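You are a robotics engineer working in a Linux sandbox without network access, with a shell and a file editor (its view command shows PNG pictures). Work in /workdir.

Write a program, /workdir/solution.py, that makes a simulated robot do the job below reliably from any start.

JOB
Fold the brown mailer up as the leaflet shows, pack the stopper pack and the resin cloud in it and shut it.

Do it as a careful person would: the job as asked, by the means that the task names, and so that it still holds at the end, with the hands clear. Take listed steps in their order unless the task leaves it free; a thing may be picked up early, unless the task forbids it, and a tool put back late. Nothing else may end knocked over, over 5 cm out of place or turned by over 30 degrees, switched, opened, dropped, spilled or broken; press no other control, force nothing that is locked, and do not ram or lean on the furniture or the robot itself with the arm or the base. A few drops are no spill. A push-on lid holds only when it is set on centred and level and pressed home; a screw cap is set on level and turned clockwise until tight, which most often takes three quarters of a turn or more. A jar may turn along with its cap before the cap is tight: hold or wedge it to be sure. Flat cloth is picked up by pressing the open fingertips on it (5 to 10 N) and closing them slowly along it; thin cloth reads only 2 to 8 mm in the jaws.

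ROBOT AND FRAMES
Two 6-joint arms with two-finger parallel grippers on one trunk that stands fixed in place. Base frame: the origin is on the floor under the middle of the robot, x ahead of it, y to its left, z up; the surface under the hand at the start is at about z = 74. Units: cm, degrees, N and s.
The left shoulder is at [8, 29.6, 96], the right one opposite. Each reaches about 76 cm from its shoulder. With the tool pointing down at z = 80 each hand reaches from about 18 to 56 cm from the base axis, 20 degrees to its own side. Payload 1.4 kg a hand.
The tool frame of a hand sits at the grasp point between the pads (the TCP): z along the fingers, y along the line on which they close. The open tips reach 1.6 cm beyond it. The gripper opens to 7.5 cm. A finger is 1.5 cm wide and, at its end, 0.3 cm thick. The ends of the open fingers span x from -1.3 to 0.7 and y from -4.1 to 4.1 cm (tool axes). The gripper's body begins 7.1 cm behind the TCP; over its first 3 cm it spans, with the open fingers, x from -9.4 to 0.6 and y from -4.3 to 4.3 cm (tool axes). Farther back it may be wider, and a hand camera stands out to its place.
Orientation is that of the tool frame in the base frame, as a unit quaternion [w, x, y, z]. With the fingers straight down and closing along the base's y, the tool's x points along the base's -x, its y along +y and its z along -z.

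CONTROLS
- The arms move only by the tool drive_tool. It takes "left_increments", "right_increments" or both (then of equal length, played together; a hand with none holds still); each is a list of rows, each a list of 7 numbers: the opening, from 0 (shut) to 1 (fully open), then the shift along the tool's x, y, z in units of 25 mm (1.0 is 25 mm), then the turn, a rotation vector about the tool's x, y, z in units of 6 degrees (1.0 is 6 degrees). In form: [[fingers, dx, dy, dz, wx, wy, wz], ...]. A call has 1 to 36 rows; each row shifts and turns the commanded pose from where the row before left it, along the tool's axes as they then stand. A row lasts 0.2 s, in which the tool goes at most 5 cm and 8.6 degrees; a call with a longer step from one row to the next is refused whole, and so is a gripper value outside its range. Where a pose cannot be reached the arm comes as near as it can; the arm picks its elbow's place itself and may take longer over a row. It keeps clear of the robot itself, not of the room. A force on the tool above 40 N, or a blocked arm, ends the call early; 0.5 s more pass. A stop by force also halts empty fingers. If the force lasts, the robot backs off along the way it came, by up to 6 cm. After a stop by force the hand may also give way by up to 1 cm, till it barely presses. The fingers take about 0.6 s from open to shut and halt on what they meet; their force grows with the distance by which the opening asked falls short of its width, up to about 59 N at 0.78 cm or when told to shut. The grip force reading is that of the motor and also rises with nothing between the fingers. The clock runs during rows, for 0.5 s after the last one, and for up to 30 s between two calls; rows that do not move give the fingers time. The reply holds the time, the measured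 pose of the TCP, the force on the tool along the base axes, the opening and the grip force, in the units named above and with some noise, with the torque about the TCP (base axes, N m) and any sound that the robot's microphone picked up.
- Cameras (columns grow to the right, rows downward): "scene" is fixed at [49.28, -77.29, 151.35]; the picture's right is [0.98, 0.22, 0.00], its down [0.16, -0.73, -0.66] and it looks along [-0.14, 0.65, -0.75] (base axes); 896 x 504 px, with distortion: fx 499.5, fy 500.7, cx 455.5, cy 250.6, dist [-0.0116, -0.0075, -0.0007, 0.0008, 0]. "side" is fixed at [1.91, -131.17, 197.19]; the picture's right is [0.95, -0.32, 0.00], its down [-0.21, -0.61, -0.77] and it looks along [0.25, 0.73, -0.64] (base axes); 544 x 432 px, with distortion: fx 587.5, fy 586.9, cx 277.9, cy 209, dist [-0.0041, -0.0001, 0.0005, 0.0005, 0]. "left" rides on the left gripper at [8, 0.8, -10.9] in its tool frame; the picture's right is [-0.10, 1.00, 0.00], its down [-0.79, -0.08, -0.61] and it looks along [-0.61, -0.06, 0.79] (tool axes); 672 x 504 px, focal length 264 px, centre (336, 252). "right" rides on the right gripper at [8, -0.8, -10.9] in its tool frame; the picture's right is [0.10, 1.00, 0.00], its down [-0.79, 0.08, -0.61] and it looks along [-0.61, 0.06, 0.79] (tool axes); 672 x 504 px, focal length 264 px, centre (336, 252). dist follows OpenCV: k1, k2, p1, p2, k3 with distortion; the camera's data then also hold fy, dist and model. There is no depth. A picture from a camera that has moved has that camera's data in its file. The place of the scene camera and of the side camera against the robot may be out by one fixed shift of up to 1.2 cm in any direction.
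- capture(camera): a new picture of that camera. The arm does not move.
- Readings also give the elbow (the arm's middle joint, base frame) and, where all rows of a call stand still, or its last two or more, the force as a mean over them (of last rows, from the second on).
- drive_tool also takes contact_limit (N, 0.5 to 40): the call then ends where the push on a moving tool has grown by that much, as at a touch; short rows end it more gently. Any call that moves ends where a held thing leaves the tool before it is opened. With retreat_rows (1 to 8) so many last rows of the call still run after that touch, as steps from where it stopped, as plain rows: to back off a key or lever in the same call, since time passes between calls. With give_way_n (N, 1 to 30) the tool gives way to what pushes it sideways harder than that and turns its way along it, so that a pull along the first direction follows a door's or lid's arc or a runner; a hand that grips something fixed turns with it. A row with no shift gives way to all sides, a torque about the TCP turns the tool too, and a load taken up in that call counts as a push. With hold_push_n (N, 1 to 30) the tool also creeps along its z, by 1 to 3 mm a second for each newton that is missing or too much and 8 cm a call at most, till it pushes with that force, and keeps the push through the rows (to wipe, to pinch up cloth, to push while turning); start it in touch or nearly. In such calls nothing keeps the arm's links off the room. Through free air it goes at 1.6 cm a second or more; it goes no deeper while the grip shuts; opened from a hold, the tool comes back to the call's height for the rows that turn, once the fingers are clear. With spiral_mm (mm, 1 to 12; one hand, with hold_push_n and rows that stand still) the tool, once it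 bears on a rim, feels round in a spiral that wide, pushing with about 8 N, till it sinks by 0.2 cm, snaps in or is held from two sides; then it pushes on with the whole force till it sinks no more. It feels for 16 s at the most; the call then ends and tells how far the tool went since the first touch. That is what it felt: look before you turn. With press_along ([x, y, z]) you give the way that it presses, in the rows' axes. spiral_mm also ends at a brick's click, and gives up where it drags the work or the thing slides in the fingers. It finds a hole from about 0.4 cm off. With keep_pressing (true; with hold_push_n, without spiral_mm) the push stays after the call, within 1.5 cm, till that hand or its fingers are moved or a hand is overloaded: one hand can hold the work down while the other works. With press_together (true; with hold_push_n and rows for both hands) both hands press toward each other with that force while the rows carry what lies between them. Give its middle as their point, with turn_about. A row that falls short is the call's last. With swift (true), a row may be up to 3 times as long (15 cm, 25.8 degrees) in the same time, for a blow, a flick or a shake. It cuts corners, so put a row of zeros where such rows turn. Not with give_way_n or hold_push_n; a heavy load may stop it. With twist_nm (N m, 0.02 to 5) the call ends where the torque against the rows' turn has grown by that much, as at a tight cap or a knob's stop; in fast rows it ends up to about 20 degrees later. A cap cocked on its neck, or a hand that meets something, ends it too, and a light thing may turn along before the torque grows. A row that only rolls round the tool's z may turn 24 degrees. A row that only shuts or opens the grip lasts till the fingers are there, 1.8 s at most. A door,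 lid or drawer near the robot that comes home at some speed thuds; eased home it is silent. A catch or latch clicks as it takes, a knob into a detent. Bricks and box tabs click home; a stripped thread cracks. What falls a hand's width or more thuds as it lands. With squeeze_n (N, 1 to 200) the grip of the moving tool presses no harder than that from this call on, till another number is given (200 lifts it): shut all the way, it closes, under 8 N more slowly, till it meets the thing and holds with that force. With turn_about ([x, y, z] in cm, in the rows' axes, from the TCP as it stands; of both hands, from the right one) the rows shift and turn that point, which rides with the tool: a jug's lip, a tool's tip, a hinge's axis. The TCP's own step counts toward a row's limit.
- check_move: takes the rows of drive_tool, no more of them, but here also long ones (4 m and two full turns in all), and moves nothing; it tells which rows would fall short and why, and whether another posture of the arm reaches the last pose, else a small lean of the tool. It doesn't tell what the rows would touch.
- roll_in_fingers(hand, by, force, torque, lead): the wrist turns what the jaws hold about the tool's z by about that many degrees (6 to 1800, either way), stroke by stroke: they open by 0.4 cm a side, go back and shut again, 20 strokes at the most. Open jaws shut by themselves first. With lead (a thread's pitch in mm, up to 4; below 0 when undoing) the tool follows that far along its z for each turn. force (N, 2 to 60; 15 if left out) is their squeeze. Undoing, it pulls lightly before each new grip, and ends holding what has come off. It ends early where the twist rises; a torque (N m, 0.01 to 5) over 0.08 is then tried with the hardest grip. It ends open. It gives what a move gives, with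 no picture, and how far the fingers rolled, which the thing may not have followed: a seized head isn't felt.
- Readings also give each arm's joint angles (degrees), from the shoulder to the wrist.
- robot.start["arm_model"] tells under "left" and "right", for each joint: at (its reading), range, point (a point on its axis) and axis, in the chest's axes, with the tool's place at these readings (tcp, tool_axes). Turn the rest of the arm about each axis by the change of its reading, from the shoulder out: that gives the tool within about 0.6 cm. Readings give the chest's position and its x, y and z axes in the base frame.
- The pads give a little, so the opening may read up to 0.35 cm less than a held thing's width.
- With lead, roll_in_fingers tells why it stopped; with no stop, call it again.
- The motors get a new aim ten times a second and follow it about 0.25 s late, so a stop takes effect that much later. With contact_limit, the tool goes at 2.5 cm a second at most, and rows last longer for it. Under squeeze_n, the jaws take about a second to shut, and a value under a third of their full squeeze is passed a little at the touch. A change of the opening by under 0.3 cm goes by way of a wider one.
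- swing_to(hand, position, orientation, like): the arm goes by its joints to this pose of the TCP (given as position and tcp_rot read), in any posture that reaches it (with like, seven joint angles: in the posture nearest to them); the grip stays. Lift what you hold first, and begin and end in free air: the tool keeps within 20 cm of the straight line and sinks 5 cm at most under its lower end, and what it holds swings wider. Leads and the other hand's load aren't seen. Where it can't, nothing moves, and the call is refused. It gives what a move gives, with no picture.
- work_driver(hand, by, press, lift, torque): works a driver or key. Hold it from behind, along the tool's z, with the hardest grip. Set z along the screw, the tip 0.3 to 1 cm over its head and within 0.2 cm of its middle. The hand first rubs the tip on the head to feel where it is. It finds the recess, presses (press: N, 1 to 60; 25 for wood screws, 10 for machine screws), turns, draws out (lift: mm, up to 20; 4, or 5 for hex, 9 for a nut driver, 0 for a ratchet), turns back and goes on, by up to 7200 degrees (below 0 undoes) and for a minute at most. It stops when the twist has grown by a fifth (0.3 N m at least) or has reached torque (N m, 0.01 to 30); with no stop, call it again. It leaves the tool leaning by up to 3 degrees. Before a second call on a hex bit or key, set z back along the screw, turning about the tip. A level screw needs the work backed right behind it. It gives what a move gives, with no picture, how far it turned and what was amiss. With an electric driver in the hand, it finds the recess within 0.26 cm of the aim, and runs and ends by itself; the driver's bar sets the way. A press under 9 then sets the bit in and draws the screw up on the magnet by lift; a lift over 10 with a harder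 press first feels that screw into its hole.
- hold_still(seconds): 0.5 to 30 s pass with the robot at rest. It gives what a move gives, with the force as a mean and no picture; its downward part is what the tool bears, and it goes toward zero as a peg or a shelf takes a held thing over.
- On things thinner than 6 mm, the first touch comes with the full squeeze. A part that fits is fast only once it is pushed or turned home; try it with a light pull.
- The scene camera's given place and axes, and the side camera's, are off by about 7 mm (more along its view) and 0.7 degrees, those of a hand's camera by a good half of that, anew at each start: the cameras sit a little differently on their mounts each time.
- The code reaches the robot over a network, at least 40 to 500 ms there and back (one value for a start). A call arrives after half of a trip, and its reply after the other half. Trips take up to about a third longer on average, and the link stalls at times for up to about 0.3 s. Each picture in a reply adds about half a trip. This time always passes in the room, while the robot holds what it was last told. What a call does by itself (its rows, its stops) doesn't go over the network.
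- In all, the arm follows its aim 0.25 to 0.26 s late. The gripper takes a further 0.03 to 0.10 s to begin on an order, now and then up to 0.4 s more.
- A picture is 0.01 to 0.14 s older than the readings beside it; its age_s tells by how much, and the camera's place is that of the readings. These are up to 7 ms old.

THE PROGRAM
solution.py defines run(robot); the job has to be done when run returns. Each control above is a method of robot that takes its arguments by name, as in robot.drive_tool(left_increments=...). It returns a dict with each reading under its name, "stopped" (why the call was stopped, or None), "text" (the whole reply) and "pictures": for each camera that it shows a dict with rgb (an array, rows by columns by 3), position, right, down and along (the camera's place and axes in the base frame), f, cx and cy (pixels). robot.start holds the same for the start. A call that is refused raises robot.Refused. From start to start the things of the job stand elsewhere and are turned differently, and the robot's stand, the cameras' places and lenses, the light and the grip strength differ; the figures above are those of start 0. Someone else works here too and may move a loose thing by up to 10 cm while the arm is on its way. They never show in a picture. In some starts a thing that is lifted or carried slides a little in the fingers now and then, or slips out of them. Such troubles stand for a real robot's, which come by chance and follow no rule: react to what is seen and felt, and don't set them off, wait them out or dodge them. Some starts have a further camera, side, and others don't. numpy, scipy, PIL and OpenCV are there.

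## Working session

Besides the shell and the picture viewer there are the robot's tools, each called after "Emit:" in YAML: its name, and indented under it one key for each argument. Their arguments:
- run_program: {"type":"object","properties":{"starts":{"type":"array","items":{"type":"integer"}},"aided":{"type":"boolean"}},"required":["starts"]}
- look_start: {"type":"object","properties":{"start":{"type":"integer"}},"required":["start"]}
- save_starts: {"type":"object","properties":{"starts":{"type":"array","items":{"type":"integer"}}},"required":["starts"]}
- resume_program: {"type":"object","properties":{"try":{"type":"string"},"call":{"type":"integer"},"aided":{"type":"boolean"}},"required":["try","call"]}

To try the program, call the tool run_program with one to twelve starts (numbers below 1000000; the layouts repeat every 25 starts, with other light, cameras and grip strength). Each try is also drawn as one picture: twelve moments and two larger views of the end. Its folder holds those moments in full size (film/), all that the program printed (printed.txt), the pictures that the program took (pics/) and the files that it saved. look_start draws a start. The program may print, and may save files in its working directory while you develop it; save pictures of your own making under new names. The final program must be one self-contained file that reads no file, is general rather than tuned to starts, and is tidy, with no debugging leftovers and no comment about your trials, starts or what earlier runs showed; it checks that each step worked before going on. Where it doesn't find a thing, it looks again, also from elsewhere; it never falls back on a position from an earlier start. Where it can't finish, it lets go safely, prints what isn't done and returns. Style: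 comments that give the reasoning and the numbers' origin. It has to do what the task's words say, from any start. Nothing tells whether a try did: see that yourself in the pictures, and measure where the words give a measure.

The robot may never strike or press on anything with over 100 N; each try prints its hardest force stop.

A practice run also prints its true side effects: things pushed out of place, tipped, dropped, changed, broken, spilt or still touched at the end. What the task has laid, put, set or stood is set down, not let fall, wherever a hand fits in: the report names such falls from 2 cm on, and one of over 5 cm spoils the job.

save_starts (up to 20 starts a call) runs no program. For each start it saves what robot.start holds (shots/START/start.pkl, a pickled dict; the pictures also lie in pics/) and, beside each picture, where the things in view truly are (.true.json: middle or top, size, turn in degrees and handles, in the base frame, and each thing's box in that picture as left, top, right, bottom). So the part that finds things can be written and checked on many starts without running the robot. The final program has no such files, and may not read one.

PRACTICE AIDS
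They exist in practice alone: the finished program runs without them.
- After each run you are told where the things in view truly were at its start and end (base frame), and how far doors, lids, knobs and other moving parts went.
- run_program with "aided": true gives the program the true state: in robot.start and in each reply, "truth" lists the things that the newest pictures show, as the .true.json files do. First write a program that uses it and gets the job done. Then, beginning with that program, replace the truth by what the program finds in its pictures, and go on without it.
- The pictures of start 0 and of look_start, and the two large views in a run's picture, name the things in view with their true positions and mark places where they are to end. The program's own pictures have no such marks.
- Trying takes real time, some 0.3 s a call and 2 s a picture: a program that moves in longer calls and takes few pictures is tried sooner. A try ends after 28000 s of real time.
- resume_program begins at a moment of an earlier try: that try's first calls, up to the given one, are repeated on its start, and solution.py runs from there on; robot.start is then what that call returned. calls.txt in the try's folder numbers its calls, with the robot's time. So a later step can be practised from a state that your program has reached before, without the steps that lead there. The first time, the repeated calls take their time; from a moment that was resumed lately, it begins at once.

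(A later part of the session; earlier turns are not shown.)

View /workdir/v/a.jpg

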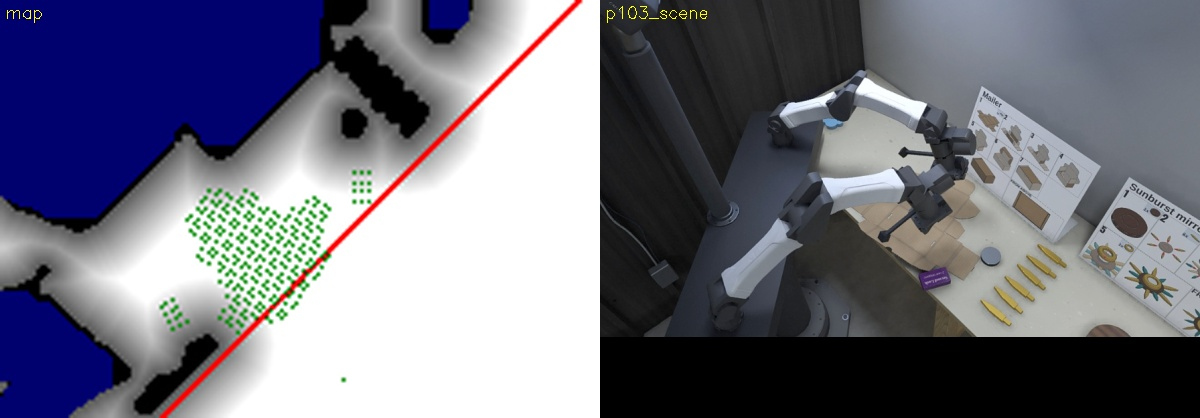

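```bash
cd /workdir; wc -l src/*; cat src/h_paths*
```

```text
  173 src/a_base.py
   37 src/b_cam.py
  151 src/c_model.py
  215 src/d_fit.py
  118 src/e_state.py
  154 src/f_rig.py
  119 src/g_find.py
  239 src/h_paths.py
  262 src/i_bench.py
  173 src/j_items.py
  323 src/k_fold.py
   46 src/l_run.py
 2010 total


SIDE = {"left": -1, "right": 1}
OTHER = {"left": "right", "right": "left"}
LETTER = {"left": "L", "right": "R"}
CORNER = vec(0.5, 0, 1.6)  # the corner of the tips that is lowest when the tool leans over its camera


class Stop(NamedTuple):
    """A waypoint of the right hand in the box frame: the tool's point at p, pressing down (N)."""

    p: np.ndarray
    R: np.ndarray
    gap: float = 0.0
    point: np.ndarray = TIP
    press: float = 0.0

    def shifted(self, *by):
        return self._replace(p=np.add(self.p, by))

    def backed(self, by):
        return self.shifted(*-by * self.R[:, 2])

    def opened(self, gap):
        return self._replace(gap=gap)

    def pressing(self, press):
        return self._replace(press=press)

    def folded(self, panel, **angles):
        """Carried along with a panel as the creases turn by these angles."""
        T = panel_poses(angles)[panel]
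        return self._replace(p=apply(T, self.p), R=T[:3, :3] @ self.R)

    def pose(self, hand, box):
        """The pose to command, mirrored for the left hand."""
        s = SIDE[hand]
        T = box @ np.diag((s, 1, 1, 1)) @ tip_at(self.p, self.R, self.point) @ np.diag((1, s, 1, 1))
        return pushing(hand, T, -self.press * UP, self.point * (1, s, 1)) if self.press else T


def on(panel, u, v, z=0.0, **angles):
    """Where a point of the flat blank gets to when it is folded."""
    return apply(panel_poses(angles)[panel], (u, v, z))


def finger(side, gap):
    """The tip of the finger on one side of the tool's y."""
    return TIP + (0, side * max(gap, BOARD) / 2, 0)


def inward(turn, tilt, roll=0):
    """The tool tilted toward the box, its tail turned and its camera rolled toward the front."""
    return facing(lean(180 - turn, tilt), lean(-turn, 90)) @ rz(roll)


def forward(tilt):
    """The tool tilted toward the lid, closing along the box."""
    return facing(lean(90, tilt), (0, -1, 0))


STAND_OFF = Stop(vec(17, -3, 13), inward(10, 50), FULL_GAP)  # clear of an unfolded wing
WALL_LOOKOUT = Stop(vec(17, 2, 10), inward(0, 35), 4.5)
HOLD = 30
LID_LOOKOUT = Stop(vec(16, -2, 24), inward(10, 52), FULL_GAP)
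HOLD_DOWN = Stop(vec(19.5, -1.5, 0.2), forward(28), 0, CORNER, 12)


class Prise:
    """One fingertip stands inside a wall's crease, the other catches its edge, and the hand rocks over."""

    def __init__(self, wall, angle):
        # The back wall's own edge is taken up by the lid, so its ear's edge is used.
        self.way, self.u, width = (-1, 3.0, 6.25) if wall == "front" else (1, 10.0, 5.9)
        self.gap = min(FULL_GAP, width * cosd(angle) + 1.4)
        self.v = self.way * (5.65 + width * cosd(angle) - self.gap)
        self.height, self.width = width * sind(angle), width
        self.closing = self.gap - width * cosd(angle) + 0.1  # brings the inner tip just up to the crease
        self.down = self.at(-3.5, 0)

    def at(self, angle, closed, press=0):
        gap = self.gap - closed
        p = vec(self.u, self.v + 0.5 * self.way * closed, 0.25 - 0.3 * sind(max(angle, 0)))
        return Stop(p, rx(self.way * angle) @ inward(0, 0), gap, finger(self.way, gap), press)

    def standing(self, share):
        """Pressing on both tips while they close. At a lean of about 2 degrees, which this sweeps
        through, the outer one is on the table and the inner one on the board."""
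        s = self.at(-3.5 + 2.3 * share, share * self.closing)
        return Stop(s.p + s.R @ (TIP - s.point), s.R, s.gap, TIP, 17)

    def rocking(self, by):
        return [self.at(a, self.closing, 21).opened(self.width - 0.8) for a in np.linspace(0, by, 8)]

    def lookout(self):
        return Stop(vec(self.u + 3, 6 * self.way, 8), inward(10, 15), FULL_GAP)


def front_grip(angle=90, tilt=40, gap=0):
    """The jaws on the front wall, the outer finger lying against it."""
    upright = Stop(vec(4.8, -5.15 + max(gap - BOARD, 0) / 2, 4.3), inward(0, tilt), gap)
    return upright.folded("front", front=angle - 90)


def front_scoop(angle, gap):
    """The outer finger under the low front wall; the hand cannot lean further than for 45 degrees."""
    return front_grip(45, 20, gap).shifted(*on("front", 0, -11.4, front=angle) - on("front", 0, -11.4, front=45))


def back_grip(angle, gap=0, out=0):
    """The jaws on a back ear. Bending the ear a little keeps the wrist off the table and in range."""
    bent = np.interp(angle, (30, 60, 90, 146), (27, 8, 0, -20))
    flat = Stop(vec(10.9 + out, 8.8 + 0.4 * out, BOARD / 2), facing(lean(213, 90), (0, -1, 0)), gap)
    return flat.folded("back_earR", back=angle, back_earR=bent)


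def back_scoop(angle, out):
    """The open jaws on their way to that grip, the lower fingertip just off the table."""
    s = back_grip(angle, 4.5, out)
    return s._replace(p=s.p * (1, 1, 0) + 0.65 * UP, point=finger(-np.sign(s.R[2, 1]), s.gap))


def pushed_on(grip_at, most, angle, overlap):
    """Past the most that the wrist turns, the jaws open a little and the upper finger pushes on.

    overlap is how far the card reaches in between the fingers."""
    R, play = grip_at(most).R, overlap * sind(angle - most)
    return Stop(grip_at(angle).p, R, BOARD + play, TIP + (0, np.sign(R[2, 1]) * play / 2, 0))


def ear_push(wall, angle):
    """The shut tips behind an ear; low on the back ear, so as to pass under the wing."""
    if wall == "front":
        return Stop(on("front_earR", 11.8, -8.0, -0.45, front=90, front_earR=angle), inward(0, 43))
    p = on("back_earR", 11.9, 6.3, -0.45, back=86, back_earR=angle)
    p[2] = np.interp(angle, (30, 80, 150), (1.6, 1.4, 0.75))
    return Stop(p, inward(np.interp(angle, (0, 150), (20, 38)), 56, 90))


def side_stroke(total, tilt=45, gap=None):
    """The inner fingertip near the inner wall's end, with the side folded this far in all.

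    It slides toward that end as the wall comes down, which pulls the narrow top level.
    Without a gap given, the other finger stands just outside the outer wall."""
    def way(a):
        return vec(cosd(a), 0, sind(a))

    outer, top = min(total, 90), min(total, np.interp(total, (230, 260), (180, 165)))
    end = vec(8.84, -1, BOARD / 2) + 6.3 * way(outer) + 0.67 * way(top) + 6.2 * way(total)
    spare = np.interp(total, (45, 90, 180, 255), (1.6, 2.6, 2.9, 1.4))
    p = end - spare * way(max(total, 45)) + 0.15 * way(max(total, 45) - 90)
    if gap is None:
        gap = min((9.05 - p[0]) / cosd(tilt), FULL_GAP)
    return Stop(p, ry(tilt) @ forward(28), gap, TIP + (0, gap / 2, 0))


SIDE_SCOOP = [side_stroke(9, 45, 0).shifted(*d) for d in ((4.5, 0, 1.5), (3, 0, 0), (-0.3, 0, 0))]
SIDE_ROLL = {a[0]: side_stroke(*a) for a in (
    (25, 45, 0), (35, 45, 0), (45, 45, 0), (55, 45, 0), (67, 45, 3), (78, 45, 6), (90, 45, 7.5), (110, 45, 7.5),
    (130, 45, 7.5), (150, 45), (170, 40), (190, 25), (205, 13), (225, 4), (240, 0), (255, 0))}


def side_pinch(z, roll=0, gap=0):
    """The jaws astride the doubled side wall."""
    return Stop(vec(8.5, -1, z), ry(roll) @ forward(28), gap)


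def wing_grip(angle, gap=0):
    """The jaws on a wing. Past 80 degrees the outer finger alone pushes on, and the lid gives way."""
    give = np.interp(angle, (90, 110, 140, 178), (0, 0.4, 1.3, 2.4))
    p = on("wingR", 11.0, 15.9, back=87, wingR=angle) + (0, give, 0)
    return Stop(p, rx(-3) @ inward(min(angle, 80), 60), gap, finger(-1, gap))


WING_PUSH = [wing_grip(a, gap) for a, gap in ((85, 0.8), (92, 1.5), (100, 2.2))] + [
    wing_grip(a, 2.6) for a in np.linspace(110, 178, 6)]


def wing_pinch(u, v, gap):
    """One finger behind the lid, the other at (u, v) before the wing."""
    return Stop(vec(u, v, 13), rx(-2) @ inward(0, 58), gap, finger(1, gap))


def tuck_grip(angle, gap=0, press=0):
    """The jaws on the tuck flap of the upright lid; pressing down keeps the box from tipping."""
    wrist = np.interp(angle, (3, 80, 130), (3, 80, 65))
    return Stop(on("tuck", 0, 24.8, back=88, lid=2, tuck=angle), rx(wrist) @ inward(0, 42), gap, finger(-1, gap), press)


def lid_fork(lid, tuck, wrist, press=4, wider=0):
    """The jaws astride the lid's front corner, one tip on the tuck flap and the other on the lid."""
    hinge, corner = (on("lid", 0, v, back=89, lid=lid) for v in (11.45, 21.43))
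    p = on("tuck", 0, 25.0, back=89, lid=lid, tuck=tuck)
    R, up = rx(wrist) @ inward(0, 45), rx(wrist) @ UP
    on_lid = corner + (hinge - corner) * np.clip((p - corner) @ up / ((hinge - corner) @ up), 0, 1)
    gap = min((p - on_lid) @ R[:, 1] + wider, FULL_GAP)
    return Stop(p, R, gap, finger(1, gap), press)


def lid_press(lid, wrist=10, press=3):
    """The rear fingertip on the lid, the other one out before the front wall."""
    return Stop(on("lid", 0, 18.0, back=89, lid=lid), rx(wrist) @ inward(0, 45), 5, finger(-1, 5), press)


def together(hand, stops, other=None):
    """Pairs of waypoints for a working hand and the one that holds the box meanwhile."""
    return [{hand: s, OTHER[hand]: other} if other else {hand: s} for s in stops]


def prise_work():
    return together("left", [Prise("front", 0).at(42, 1.5), Prise("front", 0).down])


def scoop_work():
    return together("left", [front_scoop(20, 3).backed(3), Prise("back", 0).at(50, 1.5, 21), Prise("back", 0).down],
                    HOLD_DOWN)


def front_work():
    return together("left", [front_grip(a, 20) for a in (138, 90)])


def back_work():
    return together("left", [back_grip(140), back_scoop(22, 5), back_grip(22), front_grip(84, 20)], HOLD_DOWN)


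def side_work(hand):
    ears = [ear_push(wall, a) for wall in ("back", "front") for a in (-28, 150)]
    return together(hand, ears + SIDE_SCOOP[:2] + [SIDE_ROLL[a] for a in (45, 90, 150, 190, 255)] + [STAND_OFF], front_grip())


def wing_work(hand):
    stops = [wing_grip(0).backed(6), wing_grip(80), WING_PUSH[-1], wing_pinch(14, 2.7, 6), wing_pinch(4.4, 5, 1)]
    return together(hand, stops + [STAND_OFF], front_grip())


def lid_work(hand):
    return together(hand, [tuck_grip(80, 0, 9), tuck_grip(-10).shifted(0, 0, 4.5), lid_fork(60, 120, 30),
                           lid_press(92), LID_LOOKOUT])
```

```bash
cd /workdir; cat src/k_fold* src/l_run*
```

```text
class Folder:
    """The folds. A crease keeps about six tenths of what it is bent, more if held, so each is overbent."""

    def __init__(self, bench):
        self.bench, self.rig, self.est = bench, bench.rig, bench.est
        self.holder = None  # the hand that has the front wall in its jaws
        self.held_down = False  # whether the right hand pins the flat side to the table

    def go(self, hand, stops, step=1.5, turn=7, **options):
        self.rig.move({hand: [(s.pose(hand, self.est.box()), s.gap) for s in stops]}, step, turn, **options)
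        trace_stop(self, hand, stops[-1])  # DEBUG

    def come(self, hand, stop):
        self.bench.travel(hand, stop.pose(hand, self.est.box()), stop.gap)
        trace_stop(self, hand, stop)  # DEBUG

    def insist(self, hand, stop):
        """Make up for what the soft arm has given way at a waypoint."""
        for _ in range(2):
            miss = apply(stop.pose(hand, self.est.box()), TIP) - apply(self.rig.where(hand), TIP)
            if np.linalg.norm(miss) > 0.2:
                self.rig.move({hand: pose(np.clip(miss, -0.7, 0.7)) @ self.rig.aim(hand)}, 0.4)
        trace_stop(self, hand, stop)  # DEBUG

    def overbend(self, grip_at, start, end, overlap):
        """Bend a wall in the left hand's jaws far over, hold it there, and bring it back upright."""
        most = self.furthest("left", grip_at, range(120, 146))
        turn = [grip_at(a) for a in np.linspace(start, most, 10)]
        push = [pushed_on(grip_at, most, a, overlap) for a in np.linspace(most, end, 4)[1:]]
        log("most", most)  # DEBUG
        self.go("left", turn + push, 1, 5)
        self.insist("left", push[-1])
        self.rig.wait(HOLD)
        self.go("left", push[::-1] + [grip_at(a).opened(0.5) for a in np.linspace(most, 92, 6)], 1)

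    def clamp(self, hand):
        self.rig.move({hand: (None, 0)}, squeeze_n=200)
        if not self.has_card(hand):
            raise Failed("the jaws missed the card")

    def has_card(self, hand):
        return 0.08 < self.rig.opening(hand) < 0.8

    def furthest(self, hand, stop_at, angles):
        """The largest of the angles whose waypoint the arm reaches. A joint's stop may come 4 degrees early."""
        def reached(angle):
            stop, box = stop_at(angle), self.est.box()
            poses = stop.pressing(0).pose(hand, box), self.est.read_pose(hand, stop.pose(hand, box))
            return all(joints_for(hand, T)[1] > 4 and self_clearance({hand: T}) > 0.3 for T in poses)

        return max(filter(reached, angles), default=angles[0])

    def fold(self, hand, lookout, likely, least, act, tries=4):
        """Work on a crease, the first of those whose likely angles are given, until it is seen to stay folded."""
        crease = next(iter(likely))
        for attempt in range(tries):
            log("== fold", crease, attempt)  # DEBUG
            try:
                act()
            except Failed as why:
                log("   failed:", why)  # DEBUG
                self.rig.back_off(hand)
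            self.come(hand, lookout)
            if self.bench.inspect(hand, 0.8, **likely)[crease] >= least - attempt:
                return
        raise Failed(f"the crease '{crease}' does not stay folded")

    def hold_down(self):
        # A stop of either hand takes the push off this one.
        if self.held_down and "right" in self.rig.adrift:
            self.let_up()
        if not self.held_down:
            self.come("right", HOLD_DOWN.pressing(0).shifted(0, 0, 4))
            self.go("right", [HOLD_DOWN.pressing(0).shifted(0, 0, 1.2)])
            self.held_down = True
            self.bench.bear_down({"right": HOLD_DOWN.pose("right", self.est.box())}, HOLD_DOWN.press)

    def let_up(self):
        if self.held_down:
            self.rig.move({"right": [pose(z * UP) @ self.rig.where("right") for z in (0.5, 6)]}, 1.5)
        self.held_down = False
        self.bench.park("right")

    def take_front(self, hand, tilt=40):
        """Grip the standing front wall, by which the box is held and moved."""
        if self.holder == hand:
            return
        self.leave_front()
        for tries_left in (2, 1, 0):
            self.come(hand, front_grip(self.est.angles()["front"], tilt).backed(5).shifted(2, 0, 0).opened(4))
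            grip = front_grip(self.bench.inspect(hand)["front"], tilt)
            self.go(hand, [grip.backed(4).opened(3.5), grip.opened(3.5)], 1)
            try:
                self.clamp(hand)
                break
            except Failed:
                self.rig.back_off(hand)
                if not tries_left:
                    raise
        self.go(hand, [front_grip(a, tilt) for a in np.linspace(self.est.angles()["front"], 90, 4)], 1)
        self.est.assume("front", 90, 2)
        self.holder = hand

    def leave_front(self):
        if self.holder:
            hand, self.holder = self.holder, None
            self.rig.move({hand: [(None, 3), self.rig.aim(hand) @ pose(-6 * UP)]}, 1.5)
            self.bench.park(hand)

    def carry(self, work):
        """Move the box by its front wall to where there is room for some work."""
        goal, _, gain = self.bench.best_spot(work)
        if gain > 3:
            self.bench.park(OTHER[self.holder])
            B = self.est.box()
            grip = inv(B) @ self.rig.aim(self.holder)
            self.rig.move({self.holder: [between(B, goal, s) @ grip for s in np.linspace(0, 1, 5)]}, 2, 5)
            self.est.assume_box(goal, 0.5, 3)

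    def make_room(self, work):
        """Slide the flat blank if it has to."""
        if self.bench.best_spot(work)[2] >= 5:
            self.let_up()
            self.bench.slide(work)
            self.bench.park("right")

    def prise(self, wall):
        """Lift the front or back wall far enough off the table for a finger to get under it."""
        rig = self.rig

        def act():
            self.make_room(prise_work() if wall == "front" else scoop_work())
            path = Prise(wall, max(self.est.angles()[wall], 0))
            self.come("left", path.down.shifted(0, 0, 6))
            self.bench.inspect("left", 0.3)
            self.go("left", [path.down.shifted(0, 0, 1.2 + path.height)], 2.5)
            self.bench.inspect("left", 0.3)
            self.go("left", [path.down.shifted(0, 0, 0.8)], 0.6)
            drop = self.bench.bear_down({"left": path.standing(0).pose("left", self.est.box())}, 17)["left"]
            closing = [path.standing(s).shifted(0, 0, -drop) for s in (0.25, 0.5, 0.75, 1)]
            self.go("left", [s for s in closing for _ in range(2)], settle=2, squeeze_n=25)
            if wall == "back":
                self.hold_down()
            by = self.furthest("left", lambda a: path.at(a, path.closing, 21), range(30, 56, 2))
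            # Lifting the edge takes 4 N; a squeeze of 12 N holds it by friction without buckling the card.
            self.go("left", [closing[-1].opened(path.width - 0.8)], settle=2, squeeze_n=12)
            self.go("left", [s.shifted(0, 0, -drop) for s in path.rocking(by)], 2, 8)
            rig.wait(5)
            rest = 0.56 * (by - 10)
            free = path.at(rest, path.closing).opened(path.gap)._replace(point=path.down.point)
            self.go("left", [path.rocking(rest)[-1].pressing(15), *[free.pressing(15)] * 3,
                             free.shifted(0, 0, 0.35), free.shifted(3, 0, 1.8)], 0.6, 4)

        self.fold("left", Prise(wall, 0).lookout(), {wall: (22, 30, 12, 2)}, 16 if wall == "front" else 20, act, 6)

    def raise_front(self):
        def act():
            self.holder = None
            if self.est.angles()["front"] < 11:
                self.prise("front")
            if self.est.angles()["front"] > 50:
                self.take_front("left", 20)
            else:
                self.make_room(scoop_work())
                self.hold_down()
                self.come("left", Stop(vec(9, -11, 7), rx(25) @ inward(0, 20), 3))
                angle = self.bench.inspect("left")["front"]
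                under = front_scoop(angle, 3).shifted(0, -0.5, 0)
                self.go("left", [under.backed(3), under], 1)
                self.go("left", [front_scoop(angle, 1.4), front_scoop(45, 0.4)], 0.5)
                self.clamp("left")
            self.let_up()
            if not self.holder:
                self.go("left", [front_grip(a, 20) for a in np.linspace(45, 90, 5)], 1)
            self.holder = "left"
            self.est.assume("front", 90, 3)
            self.carry(front_work())
            self.overbend(lambda a: front_grip(a, 20), 90, 157, 2.5)
            self.clamp("left")
            self.carry(back_work())
            self.hold_down()
            self.holder = None
            grip = front_grip(92, 20)
            self.go("left", [grip, grip.opened(3), grip.opened(3).backed(6)])

        self.fold("left", WALL_LOOKOUT, {"front": (92, 65, 40, 20)}, 82, act)

    def raise_back(self):
        def act():
            self.hold_down()
            angle = self.est.angles()["back"]
            self.come("left", back_grip(angle, 4.5, 4.5))
            angle = self.bench.inspect("left", 0.3)["back"]
            if angle < 35:
                self.go("left", [back_scoop(angle, out) for out in (4.5, 0)] + [back_grip(max(angle, 20), 1)], 0.7)
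            else:
                self.go("left", [back_grip(angle, 4.5, out) for out in (3.5, 0)], 0.7)
            self.clamp("left")
            self.overbend(back_grip, max(angle, 20), 162, 1.9)
            self.go("left", [back_grip(92, 3), back_grip(92, 3, 5)])

        self.fold("left", STAND_OFF, {"back": (92, 65, 40, 20)}, 87, act)

    def stand_by(self, hand, work):
        """The other hand holds the box where this one has room, and this one looks at it."""
        self.take_front(OTHER[hand])
        if self.held_down:
            self.let_up()
        self.carry(work)
        self.come(hand, STAND_OFF)
        self.bench.inspect(hand)

    def fold_ear(self, hand, wall):
        crease = wall + "_ear" + LETTER[hand]
        most = 155 if wall == "front" else 150

        def act():
            start = ear_push(wall, self.est.angles()[crease] - 28)
            self.go(hand, [start.shifted(4.5, 0, 2), start], 3)
            self.go(hand, [ear_push(wall, a) for a in np.linspace(self.est.angles()[crease] - 28, most, 13)], 0.7)
            self.rig.wait(4)
            self.go(hand, [ear_push(wall, a) for a in np.linspace(most, 65, 5)] + [ear_push(wall, 65).backed(5)], 1.2)

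        self.fold(hand, STAND_OFF, {crease: (85, 60, 30, 0)}, 62, act)

    def roll_side(self, hand):
        """Raise a side wall, roll it over the ears and press its tab home."""
        rig = self.rig
        names = [part + LETTER[hand] for part in ("outer", "top", "inner")]

        def scoop():
            # The holder tips the box by 7 degrees, so that the fingertips get under the far end.
            grip = rig.aim(self.holder)
            pivot = self.est.box() @ pose((-8.84 * SIDE[hand], 0, 0))
            self.go(hand, [SIDE_SCOOP[0].shifted(-2, -1, 5), SIDE_SCOOP[0]], 3)
            rig.move({self.holder: pivot @ pose(R=ry(-7 * SIDE[hand])) @ inv(pivot) @ grip}, 1, 3)
            try:
                self.go(hand, SIDE_SCOOP[1:] + [side_stroke(12, 45, 0)], 0.7)
            finally:
                rig.move({self.holder: grip}, 0.5, 3)

        def act():
            outer, top, inner = (self.est.angles()[name] for name in names)
            total = outer + top + inner
            if total < 12:
                scoop()
            elif top + inner < 45:
                gap = np.interp(total, (55, 90), (0, FULL_GAP))
                touch = side_stroke(90, 45, gap)._replace(p=on("innerR", 19.8, -1, -1, outerR=outer, topR=top, innerR=inner))
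                self.go(hand, [touch.shifted(5, 0, 5), touch.shifted(5, 0, 0), touch], 2)
            else:
                # A side that has sprung back is gathered in: the outer finger stands it up again.
                wide = Stop(vec(9.2, -1, 3.3), SIDE_ROLL[90].R, FULL_GAP, finger(-1, FULL_GAP))
                self.go(hand, [wide.shifted(7.5, 0, 4), wide.shifted(6, 0, 0)], 2)
                self.go(hand, [wide], 0.8)
                total = 135
            self.go(hand, [stop for angle, stop in SIDE_ROLL.items() if angle > 1.2 * total], 0.8)
            self.go(hand, [side_pinch(1.6, 0, 1.3)], 0.3)
            self.go(hand, [side_pinch(1.3, -3)], 0.5, settle=4, squeeze_n=22)
            for z in (0.8, 0.3, -0.1):
                if "click" not in rig.reply["text"]:
                    self.go(hand, [side_pinch(z, -5)], 0.3)
            self.go(hand, [side_pinch(1.6), side_pinch(2.2, 0, 3), side_pinch(6, 0, 5), side_pinch(12, 0, FULL_GAP)],
                    squeeze_n=200)

        self.fold(hand, STAND_OFF, dict(zip(names, ((90, 50, 45, 0), (80, 40, 0, 0), (100, 50, 0, 0)))), 84, act)

    def fold_wing(self, hand):
        crease = "wing" + LETTER[hand]

        def act():
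            angle = self.est.angles()[crease]
            if angle < 55:
                self.go(hand, [wing_grip(angle).backed(6).opened(5), wing_grip(angle).opened(5)], 2)
                self.clamp(hand)
                self.go(hand, [wing_grip(a) for a in np.linspace(angle, 80, 9)], 1, 6)
                self.go(hand, WING_PUSH, 0.5, 5)
                self.go(hand, [wing_grip(a, 2.6) for a in np.linspace(178, 80, 6)] + [wing_grip(80, 2.6).backed(5)], 1.2)
            else:
                # Pinched flat against the lid, a wing comes back to just square.
                self.go(hand, [wing_pinch(14, 2.7, 6).shifted(0, -0.0, 0)], 3)
                self.go(hand, [wing_pinch(7, 2.5, 5.5), wing_pinch(5, 2.8, 5)], 0.8)
                self.go(hand, [wing_pinch(4.2, 3.8, 3.3), wing_pinch(4.4, 5.0, 0.6)], 0.5, settle=1)
                self.go(hand, [wing_pinch(5, 3, 5), wing_pinch(8, 2.3, 6), wing_pinch(14, 2.3, 6)], 1.2)

        self.fold(hand, STAND_OFF, {crease: (88, 65, 35, 0)}, 85, act)

    def fold_tuck(self, hand):
        def act():
            angle = self.est.angles()["tuck"]
            astride = tuck_grip(angle - 10).opened(7)
            self.go(hand, [astride.shifted(6, 0, 5), astride.shifted(0, 0, 4.5), astride], 2)
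            self.go(hand, [tuck_grip(angle)], 1)
            self.clamp(hand)
            self.go(hand, [tuck_grip(a, 0, 9) for a in np.linspace(angle, 80, 9)], 1, 5)
            self.go(hand, [tuck_grip(a, gap, 10) for a, gap in
                           ((85, 0.8), (92, 1.5), (100, 2.5), (110, 3.2), (118, 3.2), (125, 3.2))], 0.5, 5)
            self.rig.wait(3)
            self.go(hand, [tuck_grip(a, 3.2) for a in (110, 90, 70, 55)] + [tuck_grip(55, 3.2).backed(5)], 1.2)

        self.fold(hand, LID_LOOKOUT, {"tuck": (55, 75, 30, 0), "lid": (1, 1, 1, 1)}, 38, act)

    def shut(self, hand):
        """Only the tuck flap's spring against the front wall holds the lid, so it is bent no further than needed."""
        def act():
            lid, tuck = max(self.est.angles()["lid"], 0), self.est.angles()["tuck"]
            if lid < 60 or tuck < 80:
                over = lid_fork(lid, min(tuck, 60) - 5, 3, 0, 4.5).shifted(0, 0, 3 + lid / 12)
                self.go(hand, [over.shifted(4, 0, 2), over], 2)
                self.go(hand, [lid_fork(lid, t, 3, 3, wider) for t, wider in ((60, 4), (75, 3), (90, 1.5))], 0.7, 5)
                # At 120 degrees the flap's end passes 1.4 cm inside the front wall.
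                self.go(hand, [lid_fork(max(a, lid), t, wrist) for a, t, wrist in (
                    (10, 100, 3), (20, 108, 3), (30, 114, 3), (40, 120, 12), (50, 120, 22), (60, 120, 30), (70, 120, 30))], 0.7, 5)
                self.go(hand, [lid_press(75, 22)], 0.7, 5)
            else:
                self.go(hand, [lid_press(lid, press=0).shifted(0, 0, z) for z in (6, 1)], 2)
            self.go(hand, [lid_press(88), lid_press(92, press=7)], 0.7, 5)
            self.rig.wait(30)
            self.go(hand, [lid_press(90, press=0).shifted(0, 0, z) for z in (1, 11)], 1)

        self.fold(hand, LID_LOOKOUT, {"lid": (91, 70, 70, 45, 20), "tuck": (89, 104, 60, 65, 65)}, 87, act)


def steps(bench):
    """The job in the leaflet's order; each step is named before it is done."""
    folder, packer = Folder(bench), Packer(bench)
    G.folder, G.packer = folder, packer  # DEBUG

    def side(hand):
        folder.stand_by(hand, side_work(hand))
        folder.fold_ear(hand, "back")
        folder.fold_ear(hand, "front")

    def wings():
        for hand in HANDS:
            folder.stand_by(hand, wing_work(hand))
            folder.fold_wing(hand)

    def lid():
        hand = max(HANDS, key=lambda h: bench.best_spot(lid_work(h))[1])
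        folder.carry(lid_work(hand))
        folder.leave_front()
        bench.park(OTHER[hand])
        folder.come(hand, LID_LOOKOUT)
        bench.inspect(hand)
        folder.fold_tuck(hand)
        folder.shut(hand)

    def pack():
        folder.leave_front()
        for name in ITEMS:
            packer.pack(name)

    return [("survey", bench.survey),
            ("clear", packer.clear_away),
            ("pf", lambda: folder.prise("front")),
            ("pb", lambda: folder.prise("back")),
            ("front", folder.raise_front),
            ("back", folder.raise_back),
            ("earsR", lambda: side("right")),
            ("sideR", lambda: folder.roll_side("right")),
            ("earsL", lambda: side("left")),
            ("sideL", lambda: folder.roll_side("left")),
            ("pack", pack),
            ("wings", wings),
            ("lid", lid),
            ("end", bench.park)]
```

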